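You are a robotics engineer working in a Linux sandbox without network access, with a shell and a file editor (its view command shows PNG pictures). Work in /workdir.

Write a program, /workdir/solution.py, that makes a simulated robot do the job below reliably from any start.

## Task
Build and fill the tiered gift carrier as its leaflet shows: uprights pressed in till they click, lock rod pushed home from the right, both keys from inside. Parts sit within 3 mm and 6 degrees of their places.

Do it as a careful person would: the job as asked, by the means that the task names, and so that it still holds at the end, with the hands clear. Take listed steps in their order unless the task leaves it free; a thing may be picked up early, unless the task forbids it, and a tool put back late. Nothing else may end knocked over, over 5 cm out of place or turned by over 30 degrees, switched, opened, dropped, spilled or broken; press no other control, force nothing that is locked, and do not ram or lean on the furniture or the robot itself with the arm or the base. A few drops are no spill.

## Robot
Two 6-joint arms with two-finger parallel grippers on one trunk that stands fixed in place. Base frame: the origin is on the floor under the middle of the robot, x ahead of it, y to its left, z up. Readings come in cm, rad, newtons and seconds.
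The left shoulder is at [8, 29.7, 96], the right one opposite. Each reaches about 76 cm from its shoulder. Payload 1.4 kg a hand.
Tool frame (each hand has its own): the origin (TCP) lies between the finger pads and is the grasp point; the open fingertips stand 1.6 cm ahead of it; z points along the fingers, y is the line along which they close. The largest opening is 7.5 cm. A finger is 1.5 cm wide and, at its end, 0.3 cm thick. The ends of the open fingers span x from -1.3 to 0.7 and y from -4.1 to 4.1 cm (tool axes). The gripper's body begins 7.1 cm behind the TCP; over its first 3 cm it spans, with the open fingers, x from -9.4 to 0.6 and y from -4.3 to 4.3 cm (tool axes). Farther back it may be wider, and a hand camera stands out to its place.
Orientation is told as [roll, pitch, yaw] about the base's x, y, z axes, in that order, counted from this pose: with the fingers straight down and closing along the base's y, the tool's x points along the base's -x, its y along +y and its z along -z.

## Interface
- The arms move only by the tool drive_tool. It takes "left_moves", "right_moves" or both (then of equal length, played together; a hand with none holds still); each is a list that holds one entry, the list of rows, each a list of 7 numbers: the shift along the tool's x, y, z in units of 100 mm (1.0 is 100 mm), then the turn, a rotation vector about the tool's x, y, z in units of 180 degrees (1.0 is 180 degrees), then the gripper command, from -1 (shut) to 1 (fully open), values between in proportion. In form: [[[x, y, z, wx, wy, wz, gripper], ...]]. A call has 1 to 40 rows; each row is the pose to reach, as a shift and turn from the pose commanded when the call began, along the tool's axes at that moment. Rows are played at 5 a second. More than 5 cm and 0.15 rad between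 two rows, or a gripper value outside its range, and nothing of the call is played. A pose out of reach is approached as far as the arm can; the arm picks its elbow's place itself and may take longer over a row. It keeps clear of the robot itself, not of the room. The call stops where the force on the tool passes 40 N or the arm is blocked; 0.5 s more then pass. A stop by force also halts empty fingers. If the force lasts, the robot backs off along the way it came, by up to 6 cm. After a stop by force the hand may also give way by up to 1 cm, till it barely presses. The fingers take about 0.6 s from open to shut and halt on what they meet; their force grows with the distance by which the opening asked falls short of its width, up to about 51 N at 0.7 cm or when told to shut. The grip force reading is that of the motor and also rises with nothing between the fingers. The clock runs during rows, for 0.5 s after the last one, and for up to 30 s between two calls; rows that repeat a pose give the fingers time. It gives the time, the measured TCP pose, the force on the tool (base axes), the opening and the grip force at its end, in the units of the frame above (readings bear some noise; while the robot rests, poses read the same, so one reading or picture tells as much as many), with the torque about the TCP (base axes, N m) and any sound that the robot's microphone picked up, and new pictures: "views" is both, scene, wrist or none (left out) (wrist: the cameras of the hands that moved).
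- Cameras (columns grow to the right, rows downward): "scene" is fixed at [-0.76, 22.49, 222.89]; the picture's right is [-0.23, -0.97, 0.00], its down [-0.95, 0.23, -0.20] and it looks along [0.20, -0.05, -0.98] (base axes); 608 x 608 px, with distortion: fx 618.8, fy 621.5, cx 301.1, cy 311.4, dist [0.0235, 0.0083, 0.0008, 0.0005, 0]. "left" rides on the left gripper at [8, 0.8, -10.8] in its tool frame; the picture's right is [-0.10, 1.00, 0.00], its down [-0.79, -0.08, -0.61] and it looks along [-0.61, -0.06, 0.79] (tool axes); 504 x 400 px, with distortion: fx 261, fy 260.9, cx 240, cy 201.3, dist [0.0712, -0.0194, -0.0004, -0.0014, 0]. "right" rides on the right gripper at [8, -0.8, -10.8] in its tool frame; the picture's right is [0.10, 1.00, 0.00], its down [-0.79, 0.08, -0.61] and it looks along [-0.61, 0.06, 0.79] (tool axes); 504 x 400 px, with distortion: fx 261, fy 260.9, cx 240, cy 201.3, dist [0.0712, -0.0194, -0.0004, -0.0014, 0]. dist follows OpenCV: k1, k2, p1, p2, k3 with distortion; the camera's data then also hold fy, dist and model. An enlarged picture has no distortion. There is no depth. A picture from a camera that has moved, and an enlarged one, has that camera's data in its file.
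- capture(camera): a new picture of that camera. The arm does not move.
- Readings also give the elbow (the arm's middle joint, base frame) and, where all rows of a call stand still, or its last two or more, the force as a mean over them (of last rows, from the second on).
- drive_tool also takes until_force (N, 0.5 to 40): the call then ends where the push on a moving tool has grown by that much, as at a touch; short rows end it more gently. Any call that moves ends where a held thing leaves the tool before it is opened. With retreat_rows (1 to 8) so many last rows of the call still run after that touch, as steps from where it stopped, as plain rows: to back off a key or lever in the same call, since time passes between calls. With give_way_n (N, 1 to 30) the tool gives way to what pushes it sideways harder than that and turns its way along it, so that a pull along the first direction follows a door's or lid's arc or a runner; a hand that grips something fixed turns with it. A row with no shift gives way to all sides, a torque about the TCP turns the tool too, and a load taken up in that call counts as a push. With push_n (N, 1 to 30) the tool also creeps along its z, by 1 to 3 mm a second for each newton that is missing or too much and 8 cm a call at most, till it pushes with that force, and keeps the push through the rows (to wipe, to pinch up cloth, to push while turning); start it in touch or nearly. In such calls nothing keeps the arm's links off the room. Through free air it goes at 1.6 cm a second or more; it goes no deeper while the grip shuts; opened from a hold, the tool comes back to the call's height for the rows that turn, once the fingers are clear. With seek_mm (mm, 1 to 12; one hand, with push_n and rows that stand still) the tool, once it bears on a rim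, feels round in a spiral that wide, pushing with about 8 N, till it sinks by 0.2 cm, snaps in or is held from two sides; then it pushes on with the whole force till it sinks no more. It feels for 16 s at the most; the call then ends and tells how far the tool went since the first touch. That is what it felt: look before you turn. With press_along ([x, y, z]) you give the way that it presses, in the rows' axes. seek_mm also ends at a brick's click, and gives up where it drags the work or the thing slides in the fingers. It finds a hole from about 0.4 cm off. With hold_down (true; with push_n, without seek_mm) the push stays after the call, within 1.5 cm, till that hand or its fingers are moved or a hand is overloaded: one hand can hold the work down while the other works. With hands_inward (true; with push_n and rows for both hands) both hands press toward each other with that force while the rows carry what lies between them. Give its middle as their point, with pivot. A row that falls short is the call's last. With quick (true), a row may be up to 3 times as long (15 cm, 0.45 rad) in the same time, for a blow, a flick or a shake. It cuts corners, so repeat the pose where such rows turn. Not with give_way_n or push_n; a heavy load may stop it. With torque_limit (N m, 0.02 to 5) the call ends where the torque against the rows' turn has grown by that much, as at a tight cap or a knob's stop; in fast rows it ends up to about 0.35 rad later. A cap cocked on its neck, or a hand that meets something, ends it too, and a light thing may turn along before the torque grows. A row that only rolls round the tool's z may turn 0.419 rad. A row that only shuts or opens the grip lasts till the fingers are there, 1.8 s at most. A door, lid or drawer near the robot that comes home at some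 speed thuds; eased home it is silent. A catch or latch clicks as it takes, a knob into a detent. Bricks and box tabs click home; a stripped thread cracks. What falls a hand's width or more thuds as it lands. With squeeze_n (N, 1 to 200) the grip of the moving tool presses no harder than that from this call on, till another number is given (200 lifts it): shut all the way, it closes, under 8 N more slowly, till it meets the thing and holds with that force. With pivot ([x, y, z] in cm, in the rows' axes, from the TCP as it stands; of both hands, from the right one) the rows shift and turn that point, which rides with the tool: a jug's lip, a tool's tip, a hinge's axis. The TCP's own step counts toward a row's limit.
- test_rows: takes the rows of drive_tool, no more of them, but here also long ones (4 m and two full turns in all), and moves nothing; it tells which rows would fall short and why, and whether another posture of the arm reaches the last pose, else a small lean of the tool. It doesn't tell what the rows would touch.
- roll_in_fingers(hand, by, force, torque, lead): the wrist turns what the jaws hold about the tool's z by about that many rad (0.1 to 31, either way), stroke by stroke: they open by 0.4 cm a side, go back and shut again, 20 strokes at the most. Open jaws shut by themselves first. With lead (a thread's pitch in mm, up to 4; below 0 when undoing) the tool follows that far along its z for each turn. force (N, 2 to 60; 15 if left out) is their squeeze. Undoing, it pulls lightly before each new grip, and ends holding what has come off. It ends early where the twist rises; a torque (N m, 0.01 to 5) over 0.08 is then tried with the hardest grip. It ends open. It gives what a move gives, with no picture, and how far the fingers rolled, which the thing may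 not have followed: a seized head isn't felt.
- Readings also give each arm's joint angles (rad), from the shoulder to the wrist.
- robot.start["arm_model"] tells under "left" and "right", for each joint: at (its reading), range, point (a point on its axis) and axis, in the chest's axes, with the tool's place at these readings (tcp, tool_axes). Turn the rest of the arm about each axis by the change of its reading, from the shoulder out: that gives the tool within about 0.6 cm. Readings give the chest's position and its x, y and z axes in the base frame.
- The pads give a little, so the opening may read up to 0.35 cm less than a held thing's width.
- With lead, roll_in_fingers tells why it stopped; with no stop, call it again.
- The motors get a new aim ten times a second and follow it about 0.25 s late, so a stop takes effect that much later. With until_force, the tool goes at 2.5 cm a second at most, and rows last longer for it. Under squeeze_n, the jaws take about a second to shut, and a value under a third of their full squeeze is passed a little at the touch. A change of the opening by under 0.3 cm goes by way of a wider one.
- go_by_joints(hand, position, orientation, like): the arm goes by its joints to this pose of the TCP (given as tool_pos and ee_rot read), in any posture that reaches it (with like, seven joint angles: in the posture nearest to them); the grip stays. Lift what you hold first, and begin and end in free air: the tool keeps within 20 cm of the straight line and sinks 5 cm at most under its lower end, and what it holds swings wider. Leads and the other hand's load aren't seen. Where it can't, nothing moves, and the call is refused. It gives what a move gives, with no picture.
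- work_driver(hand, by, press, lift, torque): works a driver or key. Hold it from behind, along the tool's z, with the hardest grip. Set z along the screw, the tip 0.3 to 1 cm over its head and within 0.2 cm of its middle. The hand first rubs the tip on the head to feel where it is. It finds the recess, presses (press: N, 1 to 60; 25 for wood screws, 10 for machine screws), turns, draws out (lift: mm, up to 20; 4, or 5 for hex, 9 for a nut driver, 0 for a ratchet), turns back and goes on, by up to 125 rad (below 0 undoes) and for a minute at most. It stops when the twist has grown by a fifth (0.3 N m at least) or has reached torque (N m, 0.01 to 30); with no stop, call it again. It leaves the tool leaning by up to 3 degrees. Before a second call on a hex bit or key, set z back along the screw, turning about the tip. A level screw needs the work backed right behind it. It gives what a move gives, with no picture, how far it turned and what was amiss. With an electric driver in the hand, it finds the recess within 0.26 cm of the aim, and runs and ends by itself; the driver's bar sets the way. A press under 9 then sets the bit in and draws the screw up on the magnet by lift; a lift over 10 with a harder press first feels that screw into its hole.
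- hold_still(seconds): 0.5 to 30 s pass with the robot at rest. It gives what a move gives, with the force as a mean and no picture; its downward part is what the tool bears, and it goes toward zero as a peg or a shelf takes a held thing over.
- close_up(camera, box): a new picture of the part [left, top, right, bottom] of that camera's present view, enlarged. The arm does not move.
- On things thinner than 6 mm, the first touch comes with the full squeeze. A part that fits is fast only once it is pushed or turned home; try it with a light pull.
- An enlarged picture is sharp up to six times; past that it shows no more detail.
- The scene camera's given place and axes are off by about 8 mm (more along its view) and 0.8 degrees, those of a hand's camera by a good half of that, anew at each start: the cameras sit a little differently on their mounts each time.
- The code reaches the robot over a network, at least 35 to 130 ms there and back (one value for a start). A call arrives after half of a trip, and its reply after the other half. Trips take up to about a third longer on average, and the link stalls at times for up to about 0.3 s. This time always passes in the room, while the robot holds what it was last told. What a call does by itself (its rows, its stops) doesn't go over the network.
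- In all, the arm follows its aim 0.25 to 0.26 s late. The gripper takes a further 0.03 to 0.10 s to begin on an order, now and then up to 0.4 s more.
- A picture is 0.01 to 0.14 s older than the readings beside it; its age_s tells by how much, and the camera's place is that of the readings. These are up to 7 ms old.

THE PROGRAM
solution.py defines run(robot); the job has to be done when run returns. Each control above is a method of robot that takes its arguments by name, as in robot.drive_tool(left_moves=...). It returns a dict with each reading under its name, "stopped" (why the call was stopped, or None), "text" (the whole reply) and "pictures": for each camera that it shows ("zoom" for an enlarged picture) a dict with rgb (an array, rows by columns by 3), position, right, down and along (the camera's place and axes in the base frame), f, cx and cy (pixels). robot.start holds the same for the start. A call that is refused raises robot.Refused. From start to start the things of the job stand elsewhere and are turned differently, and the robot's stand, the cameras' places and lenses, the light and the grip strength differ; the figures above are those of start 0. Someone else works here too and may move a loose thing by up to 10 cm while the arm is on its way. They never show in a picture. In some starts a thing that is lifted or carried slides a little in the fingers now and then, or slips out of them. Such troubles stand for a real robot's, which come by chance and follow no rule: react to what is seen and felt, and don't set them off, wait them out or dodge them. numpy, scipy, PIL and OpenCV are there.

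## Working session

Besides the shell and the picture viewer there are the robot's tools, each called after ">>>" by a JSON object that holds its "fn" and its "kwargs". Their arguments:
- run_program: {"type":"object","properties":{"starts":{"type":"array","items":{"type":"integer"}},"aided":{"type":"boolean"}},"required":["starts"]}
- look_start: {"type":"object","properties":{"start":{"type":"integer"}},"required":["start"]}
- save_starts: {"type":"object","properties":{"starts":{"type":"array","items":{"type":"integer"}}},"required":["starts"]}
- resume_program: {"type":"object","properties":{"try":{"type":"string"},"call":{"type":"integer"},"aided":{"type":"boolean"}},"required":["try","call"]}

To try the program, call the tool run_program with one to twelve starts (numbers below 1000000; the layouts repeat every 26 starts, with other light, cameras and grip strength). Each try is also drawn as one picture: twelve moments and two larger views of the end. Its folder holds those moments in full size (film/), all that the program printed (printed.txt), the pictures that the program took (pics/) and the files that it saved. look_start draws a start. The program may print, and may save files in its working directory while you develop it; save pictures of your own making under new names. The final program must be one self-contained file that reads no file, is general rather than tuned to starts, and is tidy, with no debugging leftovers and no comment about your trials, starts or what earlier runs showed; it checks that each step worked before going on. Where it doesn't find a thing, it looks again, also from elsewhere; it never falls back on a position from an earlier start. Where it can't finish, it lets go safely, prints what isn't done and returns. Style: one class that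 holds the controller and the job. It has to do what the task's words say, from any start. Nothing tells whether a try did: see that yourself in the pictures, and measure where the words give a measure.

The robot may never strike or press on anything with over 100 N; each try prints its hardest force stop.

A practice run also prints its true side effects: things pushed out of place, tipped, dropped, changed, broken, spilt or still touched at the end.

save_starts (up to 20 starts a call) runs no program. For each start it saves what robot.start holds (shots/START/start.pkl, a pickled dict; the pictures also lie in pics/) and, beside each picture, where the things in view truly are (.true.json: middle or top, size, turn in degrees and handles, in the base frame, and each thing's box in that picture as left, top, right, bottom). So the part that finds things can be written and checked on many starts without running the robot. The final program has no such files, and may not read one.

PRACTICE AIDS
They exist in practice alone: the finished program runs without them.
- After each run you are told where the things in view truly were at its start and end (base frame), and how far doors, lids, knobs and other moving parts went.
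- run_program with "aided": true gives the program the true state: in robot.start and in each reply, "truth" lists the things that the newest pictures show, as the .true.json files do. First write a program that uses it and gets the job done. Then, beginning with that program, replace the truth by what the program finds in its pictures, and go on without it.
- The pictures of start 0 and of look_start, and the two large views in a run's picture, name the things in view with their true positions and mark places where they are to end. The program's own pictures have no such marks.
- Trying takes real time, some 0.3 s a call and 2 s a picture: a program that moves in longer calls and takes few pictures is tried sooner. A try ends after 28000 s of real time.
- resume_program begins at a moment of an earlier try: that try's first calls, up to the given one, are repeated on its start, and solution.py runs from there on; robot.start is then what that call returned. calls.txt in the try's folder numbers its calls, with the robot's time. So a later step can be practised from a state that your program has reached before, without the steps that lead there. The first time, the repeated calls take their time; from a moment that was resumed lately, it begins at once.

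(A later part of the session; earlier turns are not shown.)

>>> {"fn": "run_program", "kwargs": {"starts": [54,57,61,27,60,63,64,56], "aided": true}}

```text
start 54: the program ran to its end; ended at 993 s after 422 calls; force stops 0; side effects: wk side1 on the floor; picture: runs/029_start54/film.png
truly, at the start (base frame, cm): carrier base middle [38.6, 13.7, 75.2], turned -96.0 degrees; round-welled tray middle [38.0, 35.5, 76.2], turned -90.0 degrees; slotted tray middle [38.6, -10.0, 76.2], turned -93.0 degrees; little tea tin middle [26.3, 60.0, 75.3], turned -155.0 degrees; little tea tin middle [38.7, 49.6, 75.3], turned 65.0 degrees; little tea tin middle [50.7, 54.1, 75.3], turned 5.0 degrees; little tea tin middle [34.2, 60.5, 75.3], turned 57.0 degrees; wrapped tea finger middle [28.7, -34.2, 75.1], turned 101.0 degrees; wrapped tea finger middle [48.5, -5.1, 75.1], turned 6.0 degrees; wrapped tea finger middle [40.6, -26.5, 75.1], turned -108.0 degrees; carrier lid middle [52.6, 38.2, 75.7], turned -93.0 degrees; lock rod middle [55.4, -8.8, 74.5], turned -89.0 degrees; carrier handle bar middle [52.1, 15.4, 74.6], turned -104.0 degrees; brass handle key middle [27.2, -14.0, 74.8], turned 1.0 degrees; brass handle key middle [25.5, -21.8, 74.8], turned -24.0 degrees; carrier upright middle [26.2, 29.1, 74.6], turned -98.0 degrees
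truly, at the end (base frame, cm): carrier base middle [38.6, 13.8, 75.2], turned -96.0 degrees; round-welled tray middle [38.0, 35.5, 76.2], turned -90.0 degrees; slotted tray middle [38.6, -10.0, 76.2], turned -93.0 degrees; little tea tin middle [26.3, 60.0, 75.3], turned -155.0 degrees; little tea tin middle [38.7, 49.6, 75.3], turned 65.0 degrees; little tea tin middle [50.7, 54.1, 75.3], turned 5.0 degrees; little tea tin middle [34.2, 60.5, 75.3], turned 57.0 degrees; wrapped tea finger middle [28.7, -34.2, 75.1], turned 101.0 degrees; wrapped tea finger middle [48.5, -5.1, 75.1], turned 6.0 degrees; wrapped tea finger middle [40.6, -26.5, 75.1], turned -108.0 degrees; carrier lid middle [52.6, 38.2, 75.7], turned -93.0 degrees; lock rod middle [55.4, -8.8, 74.5], turned -89.0 degrees; carrier handle bar middle [52.1, 15.4, 74.6], turned -104.0 degrees; brass handle key middle [27.2, -14.0, 74.8], turned 1.0 degrees; brass handle key middle [25.5, -21.8, 74.8], turned -24.0 degrees; carrier upright middle [39.5, 22.4, 84.0], turned -96.0 degrees
Stopped the right upright could not be fitted
done 1

start 57: the program ran to its end; ended at 1157 s after 809 calls; force stops 0; side effects: none; picture: runs/029_start57/film.png
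truly, at the start (base frame, cm): carrier base middle [40.0, 3.9, 75.2], turned -79.0 degrees; round-welled tray middle [38.0, 25.5, 76.2], turned -90.0 degrees; slotted tray middle [41.5, -21.3, 76.2], turned 85.0 degrees; little tea tin middle [38.8, 47.3, 75.3], turned -37.0 degrees; little tea tin middle [30.3, 45.7, 75.3], turned -9.0 degrees; little tea tin middle [35.0, 38.4, 75.3], turned -71.0 degrees; little tea tin middle [46.3, 50.9, 75.3], turned -24.0 degrees; wrapped tea finger middle [34.8, -44.0, 75.1], turned -73.0 degrees; wrapped tea finger middle [46.5, -36.8, 75.1], turned -40.0 degrees; wrapped tea finger middle [28.2, -37.1, 75.1], turned 90.0 degrees; carrier lid middle [54.9, 26.5, 75.7], turned -93.0 degrees; lock rod middle [55.8, -22.1, 74.5], turned -79.0 degrees; carrier handle bar middle [55.2, 4.8, 74.6], turned -87.0 degrees; brass handle key middle [38.6, -33.9, 74.8], turned -173.0 degrees; brass handle key middle [24.9, -46.1, 74.8], turned -153.0 degrees; carrier upright middle [24.8, 14.8, 74.6], turned -89.0 degrees
truly, at the end (base frame, cm): carrier base middle [40.0, 3.7, 75.2], turned -79.0 degrees; round-welled tray middle [39.9, 3.6, 78.1], turned -79.0 degrees; slotted tray middle [40.0, 3.6, 82.0], turned 101.0 degrees; little tea tin middle [41.7, 7.7, 78.1], turned -101.0 degrees; little tea tin middle [36.7, 6.6, 78.1], turned 31.0 degrees; little tea tin middle [43.2, 0.6, 78.1], turned -26.0 degrees; little tea tin middle [38.1, -0.3, 78.1], turned -30.0 degrees; carrier lid middle [40.0, 3.6, 85.3], turned -79.0 degrees; lock rod middle [40.2, 3.1, 85.8], turned -79.0 degrees; carrier handle bar middle [40.0, 3.6, 91.2], turned -79.0 degrees; brass handle key middle [41.7, -4.7, 92.6], turned -78.0 degrees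; brass handle key middle [38.3, 12.0, 92.6], turned 101.0 degrees; carrier upright middle [41.7, -4.8, 84.0], turned 101.0 degrees; carrier upright middle [38.2, 12.2, 84.0], turned 102.0 degrees
done 16

start 61: the program ran to its end; ended at 1036 s after 758 calls; force stops 0; side effects: none; picture: runs/029_start61/film.png
truly, at the start (base frame, cm): carrier base middle [43.1, -3.6, 75.2], turned -91.0 degrees; round-welled tray middle [43.0, 20.5, 76.2], turned -90.0 degrees; slotted tray middle [48.5, -26.9, 76.2], turned -91.0 degrees; little tea tin middle [31.5, 27.6, 75.3], turned 70.0 degrees; little tea tin middle [33.1, 38.6, 75.3], turned -110.0 degrees; little tea tin middle [40.0, 36.8, 75.3], turned -19.0 degrees; little tea tin middle [61.5, 40.9, 75.3], turned 111.0 degrees; wrapped tea finger middle [53.7, -47.6, 75.1], turned 0.0 degrees; wrapped tea finger middle [43.5, -40.5, 75.1], turned 108.0 degrees; wrapped tea finger middle [35.0, -47.7, 75.1], turned 109.0 degrees; carrier lid middle [57.8, 22.5, 75.7], turned -91.0 degrees; lock rod middle [62.6, -24.8, 74.5], turned -93.0 degrees; carrier handle bar middle [56.7, -1.3, 74.6], turned -78.0 degrees; brass handle key middle [36.9, -25.2, 74.8], turned 42.0 degrees; brass handle key middle [35.5, -34.6, 74.8], turned 7.0 degrees; carrier upright middle [31.3, 13.0, 74.6], turned -85.0 degrees
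truly, at the end (base frame, cm): carrier base middle [43.2, -3.9, 75.2], turned -89.0 degrees; round-welled tray middle [43.2, -3.9, 78.1], turned -90.0 degrees; slotted tray middle [43.2, -3.9, 82.0], turned -90.0 degrees; little tea tin middle [45.8, -0.3, 78.1], turned -61.0 degrees; little tea tin middle [40.6, -0.4, 78.1], turned 156.0 degrees; little tea tin middle [45.8, -7.5, 78.1], turned -102.0 degrees; carrier lid middle [43.3, -4.0, 85.3], turned -90.0 degrees; lock rod middle [43.2, -4.5, 85.8], turned -89.0 degrees; carrier handle bar middle [43.2, -3.9, 91.2], turned -89.0 degrees; brass handle key middle [43.1, 4.6, 92.6], turned 88.0 degrees; brass handle key middle [43.3, -12.4, 92.6], turned -86.0 degrees; carrier upright middle [43.3, -12.6, 84.0], turned 90.0 degrees; carrier upright middle [43.1, 4.8, 84.0], turned 91.0 degrees
done 16

start 27: the program ran to its end; ended at 1183 s after 817 calls; force stops 0; side effects: none; picture: runs/029_start27/film.png
truly, at the start (base frame, cm): carrier base middle [45.4, -11.0, 75.2], turned -87.0 degrees; round-welled tray middle [43.4, 13.0, 76.2], turned -87.0 degrees; slotted tray middle [45.7, -32.9, 76.2], turned 1.0 degrees; little tea tin middle [44.9, 29.5, 75.3], turned -175.0 degrees; little tea tin middle [39.8, 39.4, 75.3], turned -145.0 degrees; little tea tin middle [32.3, 14.2, 75.3], turned -136.0 degrees; little tea tin middle [65.3, 34.8, 75.3], turned -110.0 degrees; wrapped tea finger middle [44.3, -49.9, 75.1], turned -156.0 degrees; wrapped tea finger middle [45.4, -60.3, 75.1], turned -60.0 degrees; wrapped tea finger middle [51.8, -48.3, 75.1], turned -8.0 degrees; carrier lid middle [59.1, 15.5, 75.7], turned -82.0 degrees; lock rod middle [59.7, -37.0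, 74.5], turned -86.0 degrees; carrier handle bar middle [59.5, -8.3, 74.6], turned -89.0 degrees; brass handle key middle [36.8, -43.0, 74.8], turned -28.0 degrees; brass handle key middle [29.1, -47.7, 74.8], turned -33.0 degrees; carrier upright middle [31.6, -1.3, 74.6], turned -83.0 degrees
truly, at the end (base frame, cm): carrier base middle [45.2, -11.1, 75.2], turned -87.0 degrees; round-welled tray middle [45.2, -11.1, 78.1], turned -86.0 degrees; slotted tray middle [45.2, -11.1, 82.0], turned 94.0 degrees; little tea tin middle [47.5, -7.3, 78.1], turned 149.0 degrees; little tea tin middle [42.4, -7.7, 78.1], turned 137.0 degrees; little tea tin middle [48.1, -14.4, 78.1], turned 86.0 degrees; wrapped tea finger middle [45.4, -15.7, 81.8], turned 94.0 degrees; carrier lid middle [45.2, -11.1, 85.3], turned -86.0 degrees; lock rod middle [45.3, -11.7, 85.8], turned -86.0 degrees; carrier handle bar middle [45.3, -11.1, 91.2], turned -87.0 degrees; brass handle key middle [44.8, -2.5, 92.6], turned 92.0 degrees; brass handle key middle [45.7, -19.6, 92.6], turned -83.0 degrees; carrier upright middle [44.8, -2.4, 84.0], turned 93.0 degrees; carrier upright middle [45.7, -19.7, 84.0], turned 94.0 degrees
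done 16

start 60: the program ran to its end; ended at 1220 s after 886 calls; force stops 0; side effects: none; picture: runs/029_start60/film.png
truly, at the start (base frame, cm): carrier base middle [44.7, 4.9, 75.2], turned -92.0 degrees; round-welled tray middle [42.2, 26.9, 76.2], turned -90.0 degrees; slotted tray middle [47.1, -23.6, 76.2], turned 180.0 degrees; little tea tin middle [34.4, 48.6, 75.3], turned 111.0 degrees; little tea tin middle [45.3, 41.7, 75.3], turned -113.0 degrees; little tea tin middle [48.5, 53.6, 75.3], turned -171.0 degrees; little tea tin middle [59.5, 43.9, 75.3], turned -66.0 degrees; wrapped tea finger middle [45.5, -12.5, 75.1], turned -67.0 degrees; wrapped tea finger middle [47.9, -43.2, 75.1], turned -175.0 degrees; wrapped tea finger middle [36.1, -45.0, 75.1], turned -92.0 degrees; carrier lid middle [58.0, 25.5, 75.7], turned -90.0 degrees; lock rod middle [61.5, -23.0, 74.5], turned -86.0 degrees; carrier handle bar middle [60.3, 3.8, 74.6], turned -87.0 degrees; brass handle key middle [47.5, -34.6, 74.8], turned -114.0 degrees; brass handle key middle [32.1, -32.4, 74.8], turned 161.0 degrees; carrier upright middle [31.1, 13.8, 74.6], turned -92.0 degrees
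truly, at the end (base frame, cm): carrier base middle [44.7, 5.0, 75.2], turned -92.0 degrees; round-welled tray middle [44.7, 5.0, 78.1], turned -92.0 degrees; slotted tray middle [44.7, 5.1, 82.0], turned -91.0 degrees; little tea tin middle [47.4, 8.6, 78.1], turned -139.0 degrees; little tea tin middle [47.3, 1.3, 78.1], turned -143.0 degrees; little tea tin middle [42.2, 8.6, 78.1], turned 157.0 degrees; wrapped tea finger middle [44.8, 9.6, 81.8], turned -91.0 degrees; carrier lid middle [44.7, 5.0, 85.3], turned -91.0 degrees; lock rod middle [44.7, 4.4, 85.8], turned -92.0 degrees; carrier handle bar middle [44.7, 5.0, 91.2], turned -92.0 degrees; brass handle key middle [44.9, 13.5, 92.6], turned 89.0 degrees; brass handle key middle [44.5, -3.6, 92.6], turned -92.0 degrees; carrier upright middle [45.0, 13.7, 84.0], turned -91.0 degrees; carrier upright middle [44.4, -3.7, 84.0], turned 88.0 degrees
done 16

start 63: the program ran to its end; ended at 561 s after 335 calls; force stops 0; side effects: none; picture: runs/029_start63/film.png
truly, at the start (base frame, cm): carrier base middle [39.1, -4.9, 75.2], turned -86.0 degrees; round-welled tray middle [38.8, 17.9, 76.2], turned -87.0 degrees; slotted tray middle [45.6, -29.9, 76.2], turned -93.0 degrees; little tea tin middle [34.7, 46.5, 75.3], turned 105.0 degrees; little tea tin middle [49.0, 43.2, 75.3], turned -115.0 degrees; little tea tin middle [26.2, 27.0, 75.3], turned -9.0 degrees; little tea tin middle [40.1, 33.8, 75.3], turned 101.0 degrees; wrapped tea finger middle [31.0, -33.8, 75.1], turned 137.0 degrees; wrapped tea finger middle [33.8, -51.6, 75.1], turned 94.0 degrees; wrapped tea finger middle [44.8, -50.2, 75.1], turned -30.0 degrees; carrier lid middle [53.4, 20.4, 75.7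], turned -89.0 degrees; lock rod middle [55.9, -25.4, 74.5], turned -86.0 degrees; carrier handle bar middle [56.2, -0.9, 74.6], turned -85.0 degrees; brass handle key middle [34.3, -23.0, 74.8], turned -148.0 degrees; brass handle key middle [30.4, -43.2, 74.8], turned 151.0 degrees; carrier upright middle [25.1, 8.7, 74.6], turned -96.0 degrees
truly, at the end (base frame, cm): carrier base middle [39.0, -5.2, 75.2], turned -85.0 degrees; round-welled tray middle [39.0, -5.2, 78.1], turned -85.0 degrees; slotted tray middle [45.6, -29.9, 76.2], turned -93.0 degrees; little tea tin middle [41.2, -1.4, 78.1], turned -130.0 degrees; little tea tin middle [61.8, 2.2, 75.3], turned -122.0 degrees; little tea tin middle [41.8, -8.5, 78.1], turned -92.0 degrees; little tea tin middle [40.1, 33.8, 75.3], turned 101.0 degrees; wrapped tea finger middle [31.0, -33.8, 75.1], turned 137.0 degrees; wrapped tea finger middle [33.8, -51.6, 75.1], turned 94.0 degrees; wrapped tea finger middle [44.8, -50.2, 75.1], turned -30.0 degrees; carrier lid middle [53.4, 20.4, 75.7], turned -89.0 degrees; lock rod middle [55.9, -25.4, 74.5], turned -86.0 degrees; carrier handle bar middle [56.5, -0.9, 74.6], turned -87.0 degrees; brass handle key middle [34.3, -23.0, 74.8], turned -148.0 degrees; brass handle key middle [30.4, -43.2, 74.8], turned 151.0 degrees; carrier upright middle [39.7, -13.9, 84.0], turned 95.0 degrees
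Stopped the front left tin could not be fitted
done 5

start 64: the program ran to its end; ended at 1179 s after 805 calls; force stops 0; side effects: none; picture: runs/029_start64/film.png
truly, at the start (base frame, cm): carrier base middle [43.3, 8.7, 75.2], turned -84.0 degrees; round-welled tray middle [42.8, 31.1, 76.2], turned -86.0 degrees; slotted tray middle [47.4, -14.5, 76.2], turned 174.0 degrees; little tea tin middle [48.1, 44.2, 75.3], turned -113.0 degrees; little tea tin middle [39.9, 56.4, 75.3], turned -3.0 degrees; little tea tin middle [56.1, 44.3, 75.3], turned -120.0 degrees; little tea tin middle [50.2, 57.0, 75.3], turned 136.0 degrees; wrapped tea finger middle [44.8, -30.5, 75.1], turned 99.0 degrees; wrapped tea finger middle [60.2, -35.9, 75.1], turned -146.0 degrees; wrapped tea finger middle [46.9, -41.1, 75.1], turned -46.0 degrees; carrier lid middle [58.7, 29.1, 75.7], turned -90.0 degrees; lock rod middle [58.8, -18.4, 74.5], turned -91.0 degrees; carrier handle bar middle [59.3, 8.6, 74.6], turned -86.0 degrees; brass handle key middle [32.3, -19.4, 74.8], turned -154.0 degrees; brass handle key middle [39.0, -36.8, 74.8], turned 166.0 degrees; carrier upright middle [31.6, 22.6, 74.6], turned -87.0 degrees
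truly, at the end (base frame, cm): carrier base middle [43.3, 8.6, 75.2], turned -84.0 degrees; round-welled tray middle [43.4, 8.6, 78.1], turned -84.0 degrees; slotted tray middle [43.4, 8.6, 82.0], turned -83.0 degrees; little tea tin middle [45.6, 12.4, 78.1], turned -163.0 degrees; little tea tin middle [46.4, 5.5, 78.1], turned -50.0 degrees; little tea tin middle [41.3, 4.8, 78.1], turned 108.0 degrees; carrier lid middle [43.4, 8.6, 85.3], turned -83.0 degrees; lock rod middle [43.5, 8.0, 85.8], turned -83.0 degrees; carrier handle bar middle [43.3, 8.7, 91.2], turned -84.0 degrees; brass handle key middle [42.4, 17.1, 92.6], turned 96.0 degrees; brass handle key middle [44.4, 0.2, 92.6], turned -83.0 degrees; carrier upright middle [44.3, 0.0, 84.0], turned 97.0 degrees; carrier upright middle [42.4, 17.3, 84.0], turned 96.0 degrees
done 16

start 56: the program ran to its end; ended at 1054 s after 410 calls; force stops 0; side effects: none; picture: runs/029_start56/film.png
truly, at the start (base frame, cm): carrier base middle [39.0, -1.0, 75.2], turned -96.0 degrees; round-welled tray middle [38.1, 22.0, 76.2], turned -85.0 degrees; slotted tray middle [37.9, -27.7, 76.2], turned -83.0 degrees; little tea tin middle [26.5, 36.2, 75.3], turned -44.0 degrees; little tea tin middle [28.7, 47.6, 75.3], turned 47.0 degrees; little tea tin middle [50.4, 33.1, 75.3], turned -32.0 degrees; little tea tin middle [43.0, 36.5, 75.3], turned 28.0 degrees; wrapped tea finger middle [48.9, -39.2, 75.1], turned 3.0 degrees; wrapped tea finger middle [35.4, -52.1, 75.1], turned -126.0 degrees; wrapped tea finger middle [53.5, -49.8, 75.1], turned 154.0 degrees; carrier lid middle [53.0, 20.5, 75.7], turned -90.0 degrees; lock rod middle [55.9, -27.8, 74.5], turned -84.0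 degrees; carrier handle bar middle [53.2, -2.4, 74.6], turned -85.0 degrees; brass handle key middle [24.8, -24.2, 74.8], turned 4.0 degrees; brass handle key middle [35.6, -41.1, 74.8], turned -133.0 degrees; carrier upright middle [26.3, 11.1, 74.6], turned -102.0 degrees
truly, at the end (base frame, cm): carrier base middle [46.0, 1.0, 75.2], turned -143.0 degrees; round-welled tray middle [38.1, 22.0, 76.2], turned -85.0 degrees; slotted tray middle [37.9, -27.7, 76.2], turned -83.0 degrees; little tea tin middle [28.7, 47.6, 75.3], turned 47.0 degrees; little tea tin middle [50.4, 33.1, 75.3], turned -32.0 degrees; little tea tin middle [43.0, 36.5, 75.3], turned 28.0 degrees; wrapped tea finger middle [48.9, -39.2, 75.1], turned 3.0 degrees; wrapped tea finger middle [35.4, -52.1, 75.1], turned -126.0 degrees; wrapped tea finger middle [53.5, -49.8, 75.1], turned 154.0 degrees; carrier lid middle [53.3, 20.8, 75.7], turned -89.0 degrees; lock rod middle [55.9, -27.8, 74.5], turned -84.0 degrees; carrier handle bar middle [49.7, -2.1, 77.0], turned 91.0 degrees; carrier upright middle [26.3, 11.1, 74.6], turned -102.0 degrees; carrier upright middle [52.9, 6.2, 84.0], turned 37.0 degrees; long top board middle [30.0, 81.0, 74.6], turned -90.0 degrees
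Stopped the right upright could not be fitted
done 1
```

```bash
cd /workdir && W=900 ./sm 029; python3 dev/judge.py 029
```

```text
== 029_start27 calls 817 real 1151 done 16
367 left tea finger: r2.03/w2.97 a10 = [.13 -.14 .13]tilt .29 yaw 1.3 
449 middle tea finger: r0.49/w2.97 a11 = [-.05 .18 -.16]tilt .12 yaw .5 
== 029_start54 calls 422 real 867 done 1
>scan >scan >scan >scan >scan >scan 
68 right upright: r3.94s/w3.6 >set_down a4 ~thud r0.49/w3.6 !100 it has been moved! >recover >scan >scan >scan >scan >scan >scan >scan >scan >scan >scan >scan >scan >scan >scan >scan >scan !148 it is not found! >recover >scan >scan >scan >scan >scan >scan >scan >scan >scan >scan >scan >scan >scan >scan >scan >scan !194 it is not found! >recover >scan >scan >scan >scan >scan >scan >scan >scan >scan >scan >scan >scan >scan >scan >scan >scan !239 it is not found! >recover >scan >scan >scan >scan >scan >scan >scan >scan >scan >scan >scan >scan >scan >scan >scan >scan !285 it is not found! >recover >scan >scan >scan >scan >scan >scan >scan >scan >scan >scan >scan >scan >scan >scan >scan >scan !330 it is not found! >recover >scan >scan >scan >scan >scan >scan >scan >scan >scan >scan >scan >scan >scan >scan >scan >scan !375 it is not found! >recover >scan >scan >scan >scan >scan >scan >scan >sc
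== 029_start56 calls 410 real 844 done 1
>scan >scan >scan >scan >scan >scan >scan >scan >scan >scan >scan >scan >scan >scan >scan >scan 
122 right upright: l4.66s/w3.6 >set_down a4 r0.89/w3.6 !158 it has been moved! >recover >scan >scan >scan r1.97/w3.6 !192 the arm is held back! >recover >put_away >set_down a4 >scan r3.06/w3.6 !237 the arm is held back! >recover >put_away >set_down a4FAIL >scan r3.26/w3.6 !268 it has been moved! >recover >scan >scan >scan >scan >scan >scan >scan >scan >scan r4.51/w3.6 !317 it has been moved! >recover >scan >scan >scan >scan >scan !353 no hand can take it there! >recover >scan >scan >scan >scan >scan >scan !398 no hand can take it there! >recover >scan !408 no hand can take it there!
== 029_start57 calls 809 real 1250 done 16
24 left upright: l0.87/w3.6 !27 it has been moved! >recover r5.51/w3.6 a8 ~snap = [] 
411 middle tea finger: r0.44/w2.97 a13 = [-.01 -.08 .11]tilt .16 yaw -.2 
== 029_start60 calls 886 real 1287 done 16
24 left upright: l0.91/w3.6 a10 ~snap = [] 
101 round-welled tray: l0.48/w0.45 !116 stopped in row 1 (left hand): the held thing left the tool; the commanded pose is ! >recover l2.42/w0.45 a4 a8 a2 = [-.04 -.03 .08]tilt .10 yaw .3 
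438 middle tea finger: r0.64/w2.97 a9 !481 it does not sit in its place! >recover l0.50/w2.97 a3 = [-.04 .33 -.35]tilt .27 yaw .1 
== 029_start61 calls 758 real 1112 done 16
372 right tea finger: r2.73/w2.97 a14 = [-.07 -.04 .02]tilt .09 yaw -.3 
== 029_start63 calls 335 real 647 done 5
62 right upright: r0.85/w3.6 !75 it has shifted in the jaws! >recover !76 stopped in row 1 (right hand): the held thing left the tool; the commanded pose is! >put_away !81 no hand gets there! >recover r2.14/w3.6 a3 ~snap = [] 
126 round-welled tray: l0.34/w0.45 a4 a11 a2 = [-.06 .05 -.02]tilt .04 yaw .0 
220 back right tin: l0.98/w4.18 ~thud !232 stopped in row 20 (left hand): the held thing left the tool; the commanded pose is! >recover >scan >scan l1.07/w4.18 a5 = [-.06 -.03 .06]tilt .09 yaw .2 
284 front left tin: l12.41s/w4.18 !288 it has been moved! >recover >scan !302 no hand can take it there! >recover !310 no hand can take it there! >recover !315 no hand can take it there! >recover !320 no hand can take it there! >recover !325 no hand can take it there! >recover !330 no hand can take it there! >recover !335 no hand can take it there!
== 029_start64 calls 805 real 1206 done 16
029_start27 15 key[-0.06  0.05 -0.  ] y-1 key[-0.04  0.05 -0.  ] y4
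029_start54 1 
029_start56 0 
029_start57 15 finger[ 0.18 -0.14 -0.  ] y1 key[ 0.08 -0.09 -0.  ] y0 key[ 0.02  0.07 -0.  ] y1
029_start60 15 key[ 0.05 -0.1  -0.  ] y1 key[ 0.05  0.1  -0.  ] y0
029_start61 15 key[ 0.05  0.05 -0.  ] y-3 key[-0.05 -0.05 -0.  ] y3
029_start63 4 
029_start64 15 tin[-0.19  0.16 -0.  ] y34 key[ 0.   -0.01 -0.  ] y0 key[-0.08  0.22 -0.  ] y1
```

View /workdir/runs/029_start54/film.png

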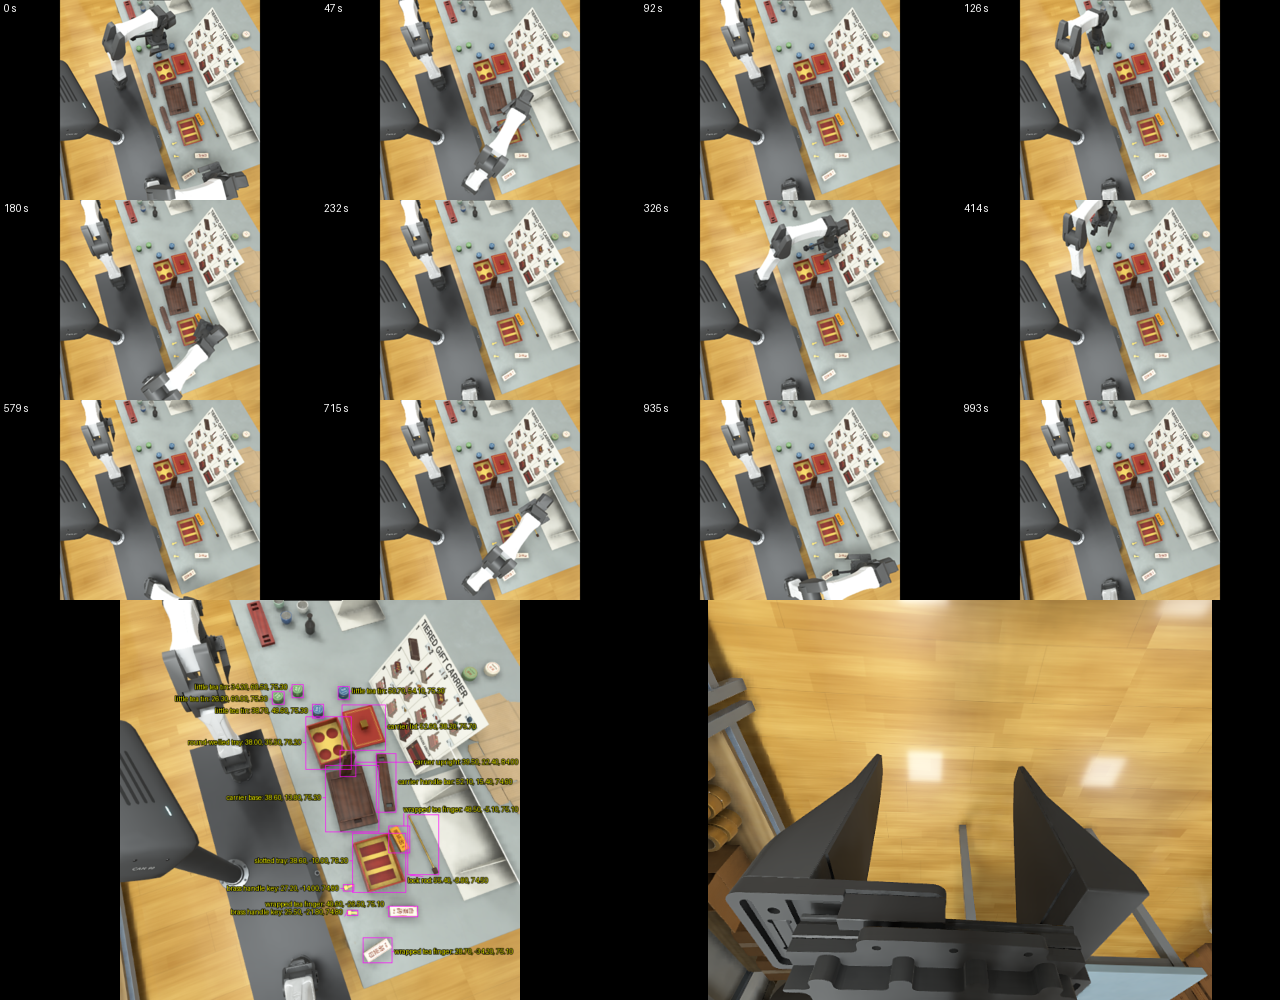

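```bash
cd /workdir && ./lg 029_start54 68 101 | cut -c1-230
```

```text
0 >survey
 [-0. -1. -0. 0. ]
 [ .89 0. -.45 5.52]
 [ 0. 0. 0. 1. ]]
68 >do right upright
68 >attempt right upright
68 >choose right upright 
68 plan ('right', 'cost 3.94', 'staged', 'w', 3.6, 'z', '[-.01 .50 -.87]')
68 >take upright
68 >reach_for upright
68 >park left
68 >travel left [4.00 55.00 100.00]
70 mv l 33 cmd [-33.73 28.81 12.29] got [-33.71 29.07 11.97] lead [-.10 -.12 .31] F [0.5 1.1 0.3] op 4.31/4.30 
70 >travel right [26.56 2.12 80.43] 
71 mv r 1 cmd [.00 .00 .00] got [-.02 .00 .00] lead [.02 .12 .13] F [0.5 0.6 0.1] op 4.60/4.60 
74 mv r 59 cmd [24.31 53.72 -20.42] got [24.39 53.78 -19.95] lead [-.06 .05 -.35] F [ 0.3 -0.6 0.3] op 4.60/4.60 
75 see right f266 0.4s base:.85/309(4.3) upright:.89/112(4.1) round:.78/33(4.2) tin:.90/24(4.5) tin:.85/29(4.6) slotted:.99/85(4.7) lid:.82/145(4.3) bar:.89/65(4.6)
76 see right f269 0.1s base:.85/311(0.2) upright:.93/115(0.1) round:.85/34(0.2) tin:.90/25(0.2) tin:.85/29(0.3) slotted:.99/81(0.2) lid:.83/145(0.2) bar:.87/60(0.2)
77 mv r 4 cmd [.17 1.84 -2.99] got [.06 1.65 -3.25] lead [.04 .24 -.09] F [ 0.3 -0.6 1. ] op 4.60/4.60 
78 see right f266 0.4s base:.81/245(1.7) upright:.94/122(1.3) round:.97/8(2.4) tin:.96/7(3.3) slotted:.99/48(1.0) lid:.80/148(2.5) bar:.86/42(1.8)
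79 mv r 2 cmd [.25 1.18 -1.46] got [.15 1.33 -1.38] lead [.15 .09 -.17] F [-0.5 -1.8 2.2] op 4.60/4.60 
80 mv r 1 cmd [.08 -.15 -.08] got [.05 -.03 .01] lead [.18 -.03 -.26] F [-1.2 -1.5 3.1] op 4.60/4.60 
81 mv r 1 cmd [.03 -.12 -.09] got [.10 -.10 .01] lead [.11 -.05 -.36] F [-0.4 -0.4 1.8] op 4.60/4.60 
82 mv r 1 cmd [-.07 -.02 -.10] got [.02 -.01 -.02] lead [.03 -.07 -.44] F [-0.9 -1.8 3.2] op 4.60/4.60 
82 <reach_for [[ 0.5 -0. .87 -5.58]
 [-0. -1. -0. 0. ]
 [ .87 0. -0.5 4.73]
 [ 0. 0. 0. 1. ]]
83 mv r 1 cmd [.00 .00 .00] got [-.21 .01 .00] lead [.24 -.08 -.44] F [-0.7 0.1 2.9] op 3.50/.00 squeeze_n 
84 mv r 3 cmd [.02 .00 3.00] got [-.04 -.31 2.13] lead [.29 .24 .43] F [ 0.6 0.9 -1.6] op 3.50/.00 
85 see right f266 0.4s base:.85/298(1.6) upright:.97/116(0.4) upright:1.00/11(1.8) round:1.00/6(2.1) tin:.96/8(2.8) slotted:.99/36(1.1) lid:.80/165(2.3) bar:.86/41(1.7)
85 >set_down right [41.76 -49.17 74.87]
85 >travel right [42.57 -41.99 78.67]
88 mv r 48 cmd [12.76 -46.21 .33] got [13.26 -45.74 .80] lead [-.20 -.23 -.04] F [-2.1 0.1 -0.4] op 3.50/.00 
89 see right f266 0.2s upright:.93/116(0.1) key:.26/60(0.0)
89 see right f266 0.2s upright:.93/116(0.1) key:.26/60(0.0)
89 >advance right [42.57 -41.99 76.06] 
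90 mv r 1 cmd [-.07 -.23 -.34] got [-.29 -.35 -.41] lead [.02 -.11 .03] F [-1.1 -0.1 -0.1] op 3.50/.00 nose[.15 -.21 2.30][-.32 .15 -.18]
91 mv r 2 cmd [.22 .12 -.78] got [.24 .09 -.61] lead [-.00 -.08 -.14] F [ 0.4 -0.2 -1.2] op 3.50/.00 nose[.03 .02 1.70][-.04 .04 .04]
92 mv r 2 cmd [-.03 .03 -1.38] got [.02 .01 -1.39] lead [-.05 -.06 -.13] F [-0.3 0.7 0. ] op 3.50/.00 nose[.02 .05 .31][.01 .04 .07]
93 mv r 1 cmd [-.05 .02 -.31] got [-.12 .05 -.32] lead [.02 -.08 -.11] F [-1.5 -1.1 -0.6] op 3.50/.00 nose[-.02 -.07 -.02][-.08 -.17 -.23]
93 <advance True
93 >let_go right [41.76 -49.17 74.87]
94 mv r 1 cmd [.00 .00 .00] got [-.08 -.04 -.16] lead [.10 -.04 .05] F [0.3 0.2 0.1] op 4.30/4.30 
94 >withdraw right
95 mv r 5 cmd [.03 -.01 4.00] got [-.07 -.04 3.62] lead [.19 -.01 .43] F [ 0.4 0.2 -0.7] op 4.30/4.30 heard: thud 
96 see right f266 0.4s upright:.10/94(0.0) key:.27/62(0.0)
96 see right f266 0.2s upright:.10/94(0.0) key:.27/62(0.0)
96 see right f266 0.3s upright:.10/94(0.0) key:.27/62(0.0)
96 >choose right upright 
96 plan ('right', 'cost .49', '', 'w', 3.6, 'z', '[-.04 -.36 -.93]')
96 >take upright
96 >reach_for upright
96 >park left
96 >travel right [42.76 -40.40 80.64] 
97 mv r 1 cmd [.00 .00 .00] got [.16 .01 .24] lead [.03 -.02 .19] F [ 0.2 -1.2 -0.2] op 4.60/4.60 
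99 mv r 28 cmd [.50 1.39 .81] got [.41 1.26 1.15] lead [.12 .11 -.15] F [-2.2 -1.8 1.1] op 4.60/4.60 
100 see right f266 0.2s upright:.06/159(1.0) finger:.86/81(1.8) key:.13/54(1.5)
100 see right f266 0.2s upright:.06/158(2.5) finger:.83/81(2.4) key:.15/54(2.8)
100 SETBACK it has been moved
100 SETBACK it has been moved
100 SETBACK it has been moved
right upright: it has been moved
100 >recover
100 >overview
100 >park left
100 >park right
100 >travel right [4.00 -55.00 100.00]
right upright: it is not found
right upright: it is not found
right upright: it is not found
right upright: it is not found
right upright: it is not found
right upright: it is not found
right upright: it is not found
```

```bash
cd /workdir && cat tmp/v.py; cat dev/tr.py; cat dev/lib.py | head -80
```

```text
# v.py out.jpg height run:n[r] ... : montage of overlays (r = raw picture)
exec(open('/workdir/dev/replay.py').read()); import sys
h=int(sys.argv[1]); ims=[]; tapes={}
for a in sys.argv[2:]:
    run,n=a.split(':')
    if n.endswith('r'):
        t=tapes.setdefault(run,None) or Tape(run); tapes[run]=t; im=(255*(t.pic(int(n[:-1]))['rgb'][...,::-1]/255.)**0.7).astype(np.uint8)
    else: im=cv2.imread('/workdir/runs/%s/v%04d.jpg'%(run,int(n)))
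    ims.append(cv2.resize(im,(int(im.shape[1]*h/im.shape[0]),h),interpolation=cv2.INTER_CUBIC))
rows=[np.hstack(ims[k:k+3]) for k in range(0,len(ims),3)]; W=max(r.shape[1] for r in rows)
cv2.imwrite('/workdir/tmp/a.jpg',np.vstack([np.pad(r,((0,0),(0,W-r.shape[1]),(0,0))) for r in rows]))
# tr.py run name n0 n1 : true poses in the base's frame
exec(open('/workdir/dev/lib.py').read()); import sys
R=raw(sys.argv[1]); B=None
for e in R:
    T=e.get('r',{}).get('truth') if e['name']!='aim' else None
    if not T: continue
    for t in T:
        if t['name']=='carrier base': B=flat(*t['centre'][:2],74,t['yaw']*DEG)
    if B is not None and int(sys.argv[3])<=e['n']<=int(sys.argv[4]):
        out=[]
        for t in T:
            if sys.argv[2] in t['name']:
                p=apply(inverse(B),t['centre'])
                if np.hypot(*p[:2])<float(os.environ.get('R',13)): out.append('%s y%.0f z%s'%(np.round(p,2),(t['yaw']-yaw_of(B)/DEG+90)%180-90,np.round(np.array(t['foot_top_z'])-74,2)))
        print(e['n'],e['kw'].get('camera'),' | '.join(out))
import glob,pickle,time,os
for _f in sorted(glob.glob('/workdir/src/[a-e]_*.py')): exec(compile(open(_f).read(),_f,'exec'))
np.set_printoptions(precision=3,suppress=True,linewidth=170)
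def load(pat): return pickle.load(open(sorted(glob.glob(pat))[0],'rb'))
def draw(view,bodies,others=(),col=(0,255,0),im=None,s=1,res=True):
    if im is None:
        im=(255*(view.rgb[...,::-1]/255.)**0.7).astype(np.uint8)
        im=cv2.resize(im,None,fx=s,fy=s,interpolation=cv2.INTER_CUBIC) if s!=1 else im.copy()
    e=visible_edges(view,bodies,others) if bodies else None
    if e is None or len(e.owner)==0: return im
    st,tr=edge_steps(view,e,1.5)
    for u,a,b in zip(e.pixels,st,tr):
        c=col if (not res or (abs(a)<1.5 and b>0.5)) else (0,0,255)
        cv2.circle(im,tuple(np.round(((u+0.5)*s-0.5)*16).astype(int)),12,c,-1,cv2.LINE_AA,4)
    return im
def mont(ims,cols,out='/workdir/tmp/a.png',scale=1):
    H=max(i.shape[0] for i in ims); W=max(i.shape[1] for i in ims)
    rows=(len(ims)+cols-1)//cols; M=np.zeros((rows*H,cols*W,3),np.uint8)
    for k,i in enumerate(ims): M[k//cols*H:k//cols*H+i.shape[0],k%cols*W:k%cols*W+i.shape[1]]=i
    if scale!=1: M=cv2.resize(M,None,fx=scale,fy=scale,interpolation=cv2.INTER_AREA)
    cv2.imwrite(out,M)
def from_truth(t):
    x,y,z=t['centre']; a=t['yaw']*DEG; n=t['name']; z0=t['foot_top_z'][0]
    k={'carrier base':'base','round-welled tray':'round','slotted tray':'slotted','little tea tin':'tin','wrapped tea finger':'finger','carrier lid':'lid','lock rod':'rod','carrier handle bar':'bar','brass handle key':'key','carrier upright':'upright'}.get(n)
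    if k is None: return None
    F=flat(x,y,z0,a)
    if k=='rod': F=flat(x,y,z,a)@pose((0,0,0),turn(-Y*1.35*DEG))@pose((8.75,0,0))
    if k=='key': F=F@pose((-0.45,0,0))
    if k=='upright': F=flat(x,y,z,a)@pose((0,0,0),turn(Y*math.pi/2))@pose((0,0,-8.15))
    return k,F
def tool_pose(r,h): return pose(r[h+'_tool_pos'],Rotation.from_euler('xyz',r[h+'_ee_rot']).as_matrix()@np.diag([-1.,1,-1]))
def hand_bodies(S,T,op): return [(S['jaw1'],T@pose(Y*op/2)),(S['jaw0'],T@pose(-Y*op/2)),(S['palm'],T)]
def view_of(p): return make_view(p,camera_frame(p))
def raw(run):
    out=[]; f=open(sorted(glob.glob('/workdir/runs/%s/raw.pkl'%run) or glob.glob('/workdir/runs/%s*/raw.pkl'%run))[0],'rb')
    try:
        while True: out.append(pickle.load(f))
    except EOFError: return out
def scatter(x,y,c=None,size=230,title=''):
    im=np.full((size,size,3),255,np.uint8); mx,my=np.abs(x).max()*1.05+1e-9,np.abs(y).max()*1.05+1e-9
    cv2.line(im,(size//2,0),(size//2,size),(200,200,200)); cv2.line(im,(0,size//2),(size,size//2),(200,200,200)); cv2.rectangle(im,(0,0),(size-1,size-1),(0,0,0))
    for k,(a,b) in enumerate(zip(x,y)): cv2.circle(im,(int(size/2*(1+a/mx)),int(size/2*(1-b/my))),2,(0,0,255) if c is not None and c[k] else (160,0,0),-1)
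    cv2.putText(im,'%s x%.3g y%.3g'%(title,mx,my),(3,12),0,0.4,(0,0,0)); return im
```

```bash
cd /workdir && python3 tmp/v.py 420 029_start54:85 029_start54:89 029_start54:96 029_start54:100; ./lg 029_start54 0 24 | grep see | cut -c1-250
```

```text
1 see left f501 0.4s jaw:.97/94(5.3) jaw:.96/101(4.9)
2 see right f501 0.4s jaw:.92/103(6.8) jaw:.99/102(7.3)
9 see scene f1164 0.2s round:.98/503(4.2)
9 see scene f1062 0.2s slotted:.98/568(1.9)
9 see scene f1065 0.1s upright:.92/107(1.7)
9 see scene f1164 0.2s lid:.96/445(2.6)
9 see scene f1065 0.3s base:.91/588(1.8)
9 see scene f1065 0.2s upright:.89/109(1.6)
9 see scene f1164 0.1s bar:.88/210(2.4)
9 see scene f1062 0.1s finger:.99/76(0.2)
9 see scene f1164 0.1s tin:.98/88(0.1)
9 see scene f1065 0.1s rod:1.00/109(0.2)
9 see scene f1164 0.1s tin:.95/89(0.2)
9 see scene f1164 0.1s tin:.96/90(0.2)
9 see scene f1164 0.1s tin:.93/90(0.2)
9 see scene f1062 0.1s finger:.92/67(0.7)
9 see scene f1062 0.0s finger:.81/83(0.9)
12 see right f266 0.2s base:.99/18(16.6) slotted:.97/463(14.1) finger:.74/80(13.9) finger:.99/7(13.9) finger:.95/58(18.1) rod:1.00/54(21.0) bar:.92/47(21.8)
14 see right f266 0.7s base:.90/483(5.8) upright:.94/19(4.2) round:.76/127(8.9) tin:.94/16(11.8) slotted:.99/429(2.6) finger:.94/28(1.9) finger:.98/47(3.3) lid:.91/236(9.4) rod:1.00/77(3.0) bar:.94/85(6.2)
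20 see left f266 0.6s base:.88/495(22.4) upright:.96/26(25.5) round:.94/467(19.2) tin:.81/75(17.3) tin:.95/95(23.0) finger:.94/28(34.5) lid:.95/263(16.1) rod:.97/33(40.5) bar:.98/116(25.7)
22 see left f266 0.6s base:.96/320(10.4) slotted:.96/487(10.7) finger:.86/70(12.0) finger:.94/56(10.6) lid:.93/50(11.2) rod:.95/50(11.0) bar:.99/176(10.5)
22 see left f266 0.1s key:.71/14(1.3)
24 see left f266 0.6s base:.90/593(2.3) upright:.95/101(2.9) round:.97/66(2.0) slotted:.92/338(3.0) finger:.93/36(3.6) finger:.97/23(4.2) finger:.96/46(2.8) lid:.87/57(2.2) rod:1.00/63(2.9) bar:.98/127(2.4)
```

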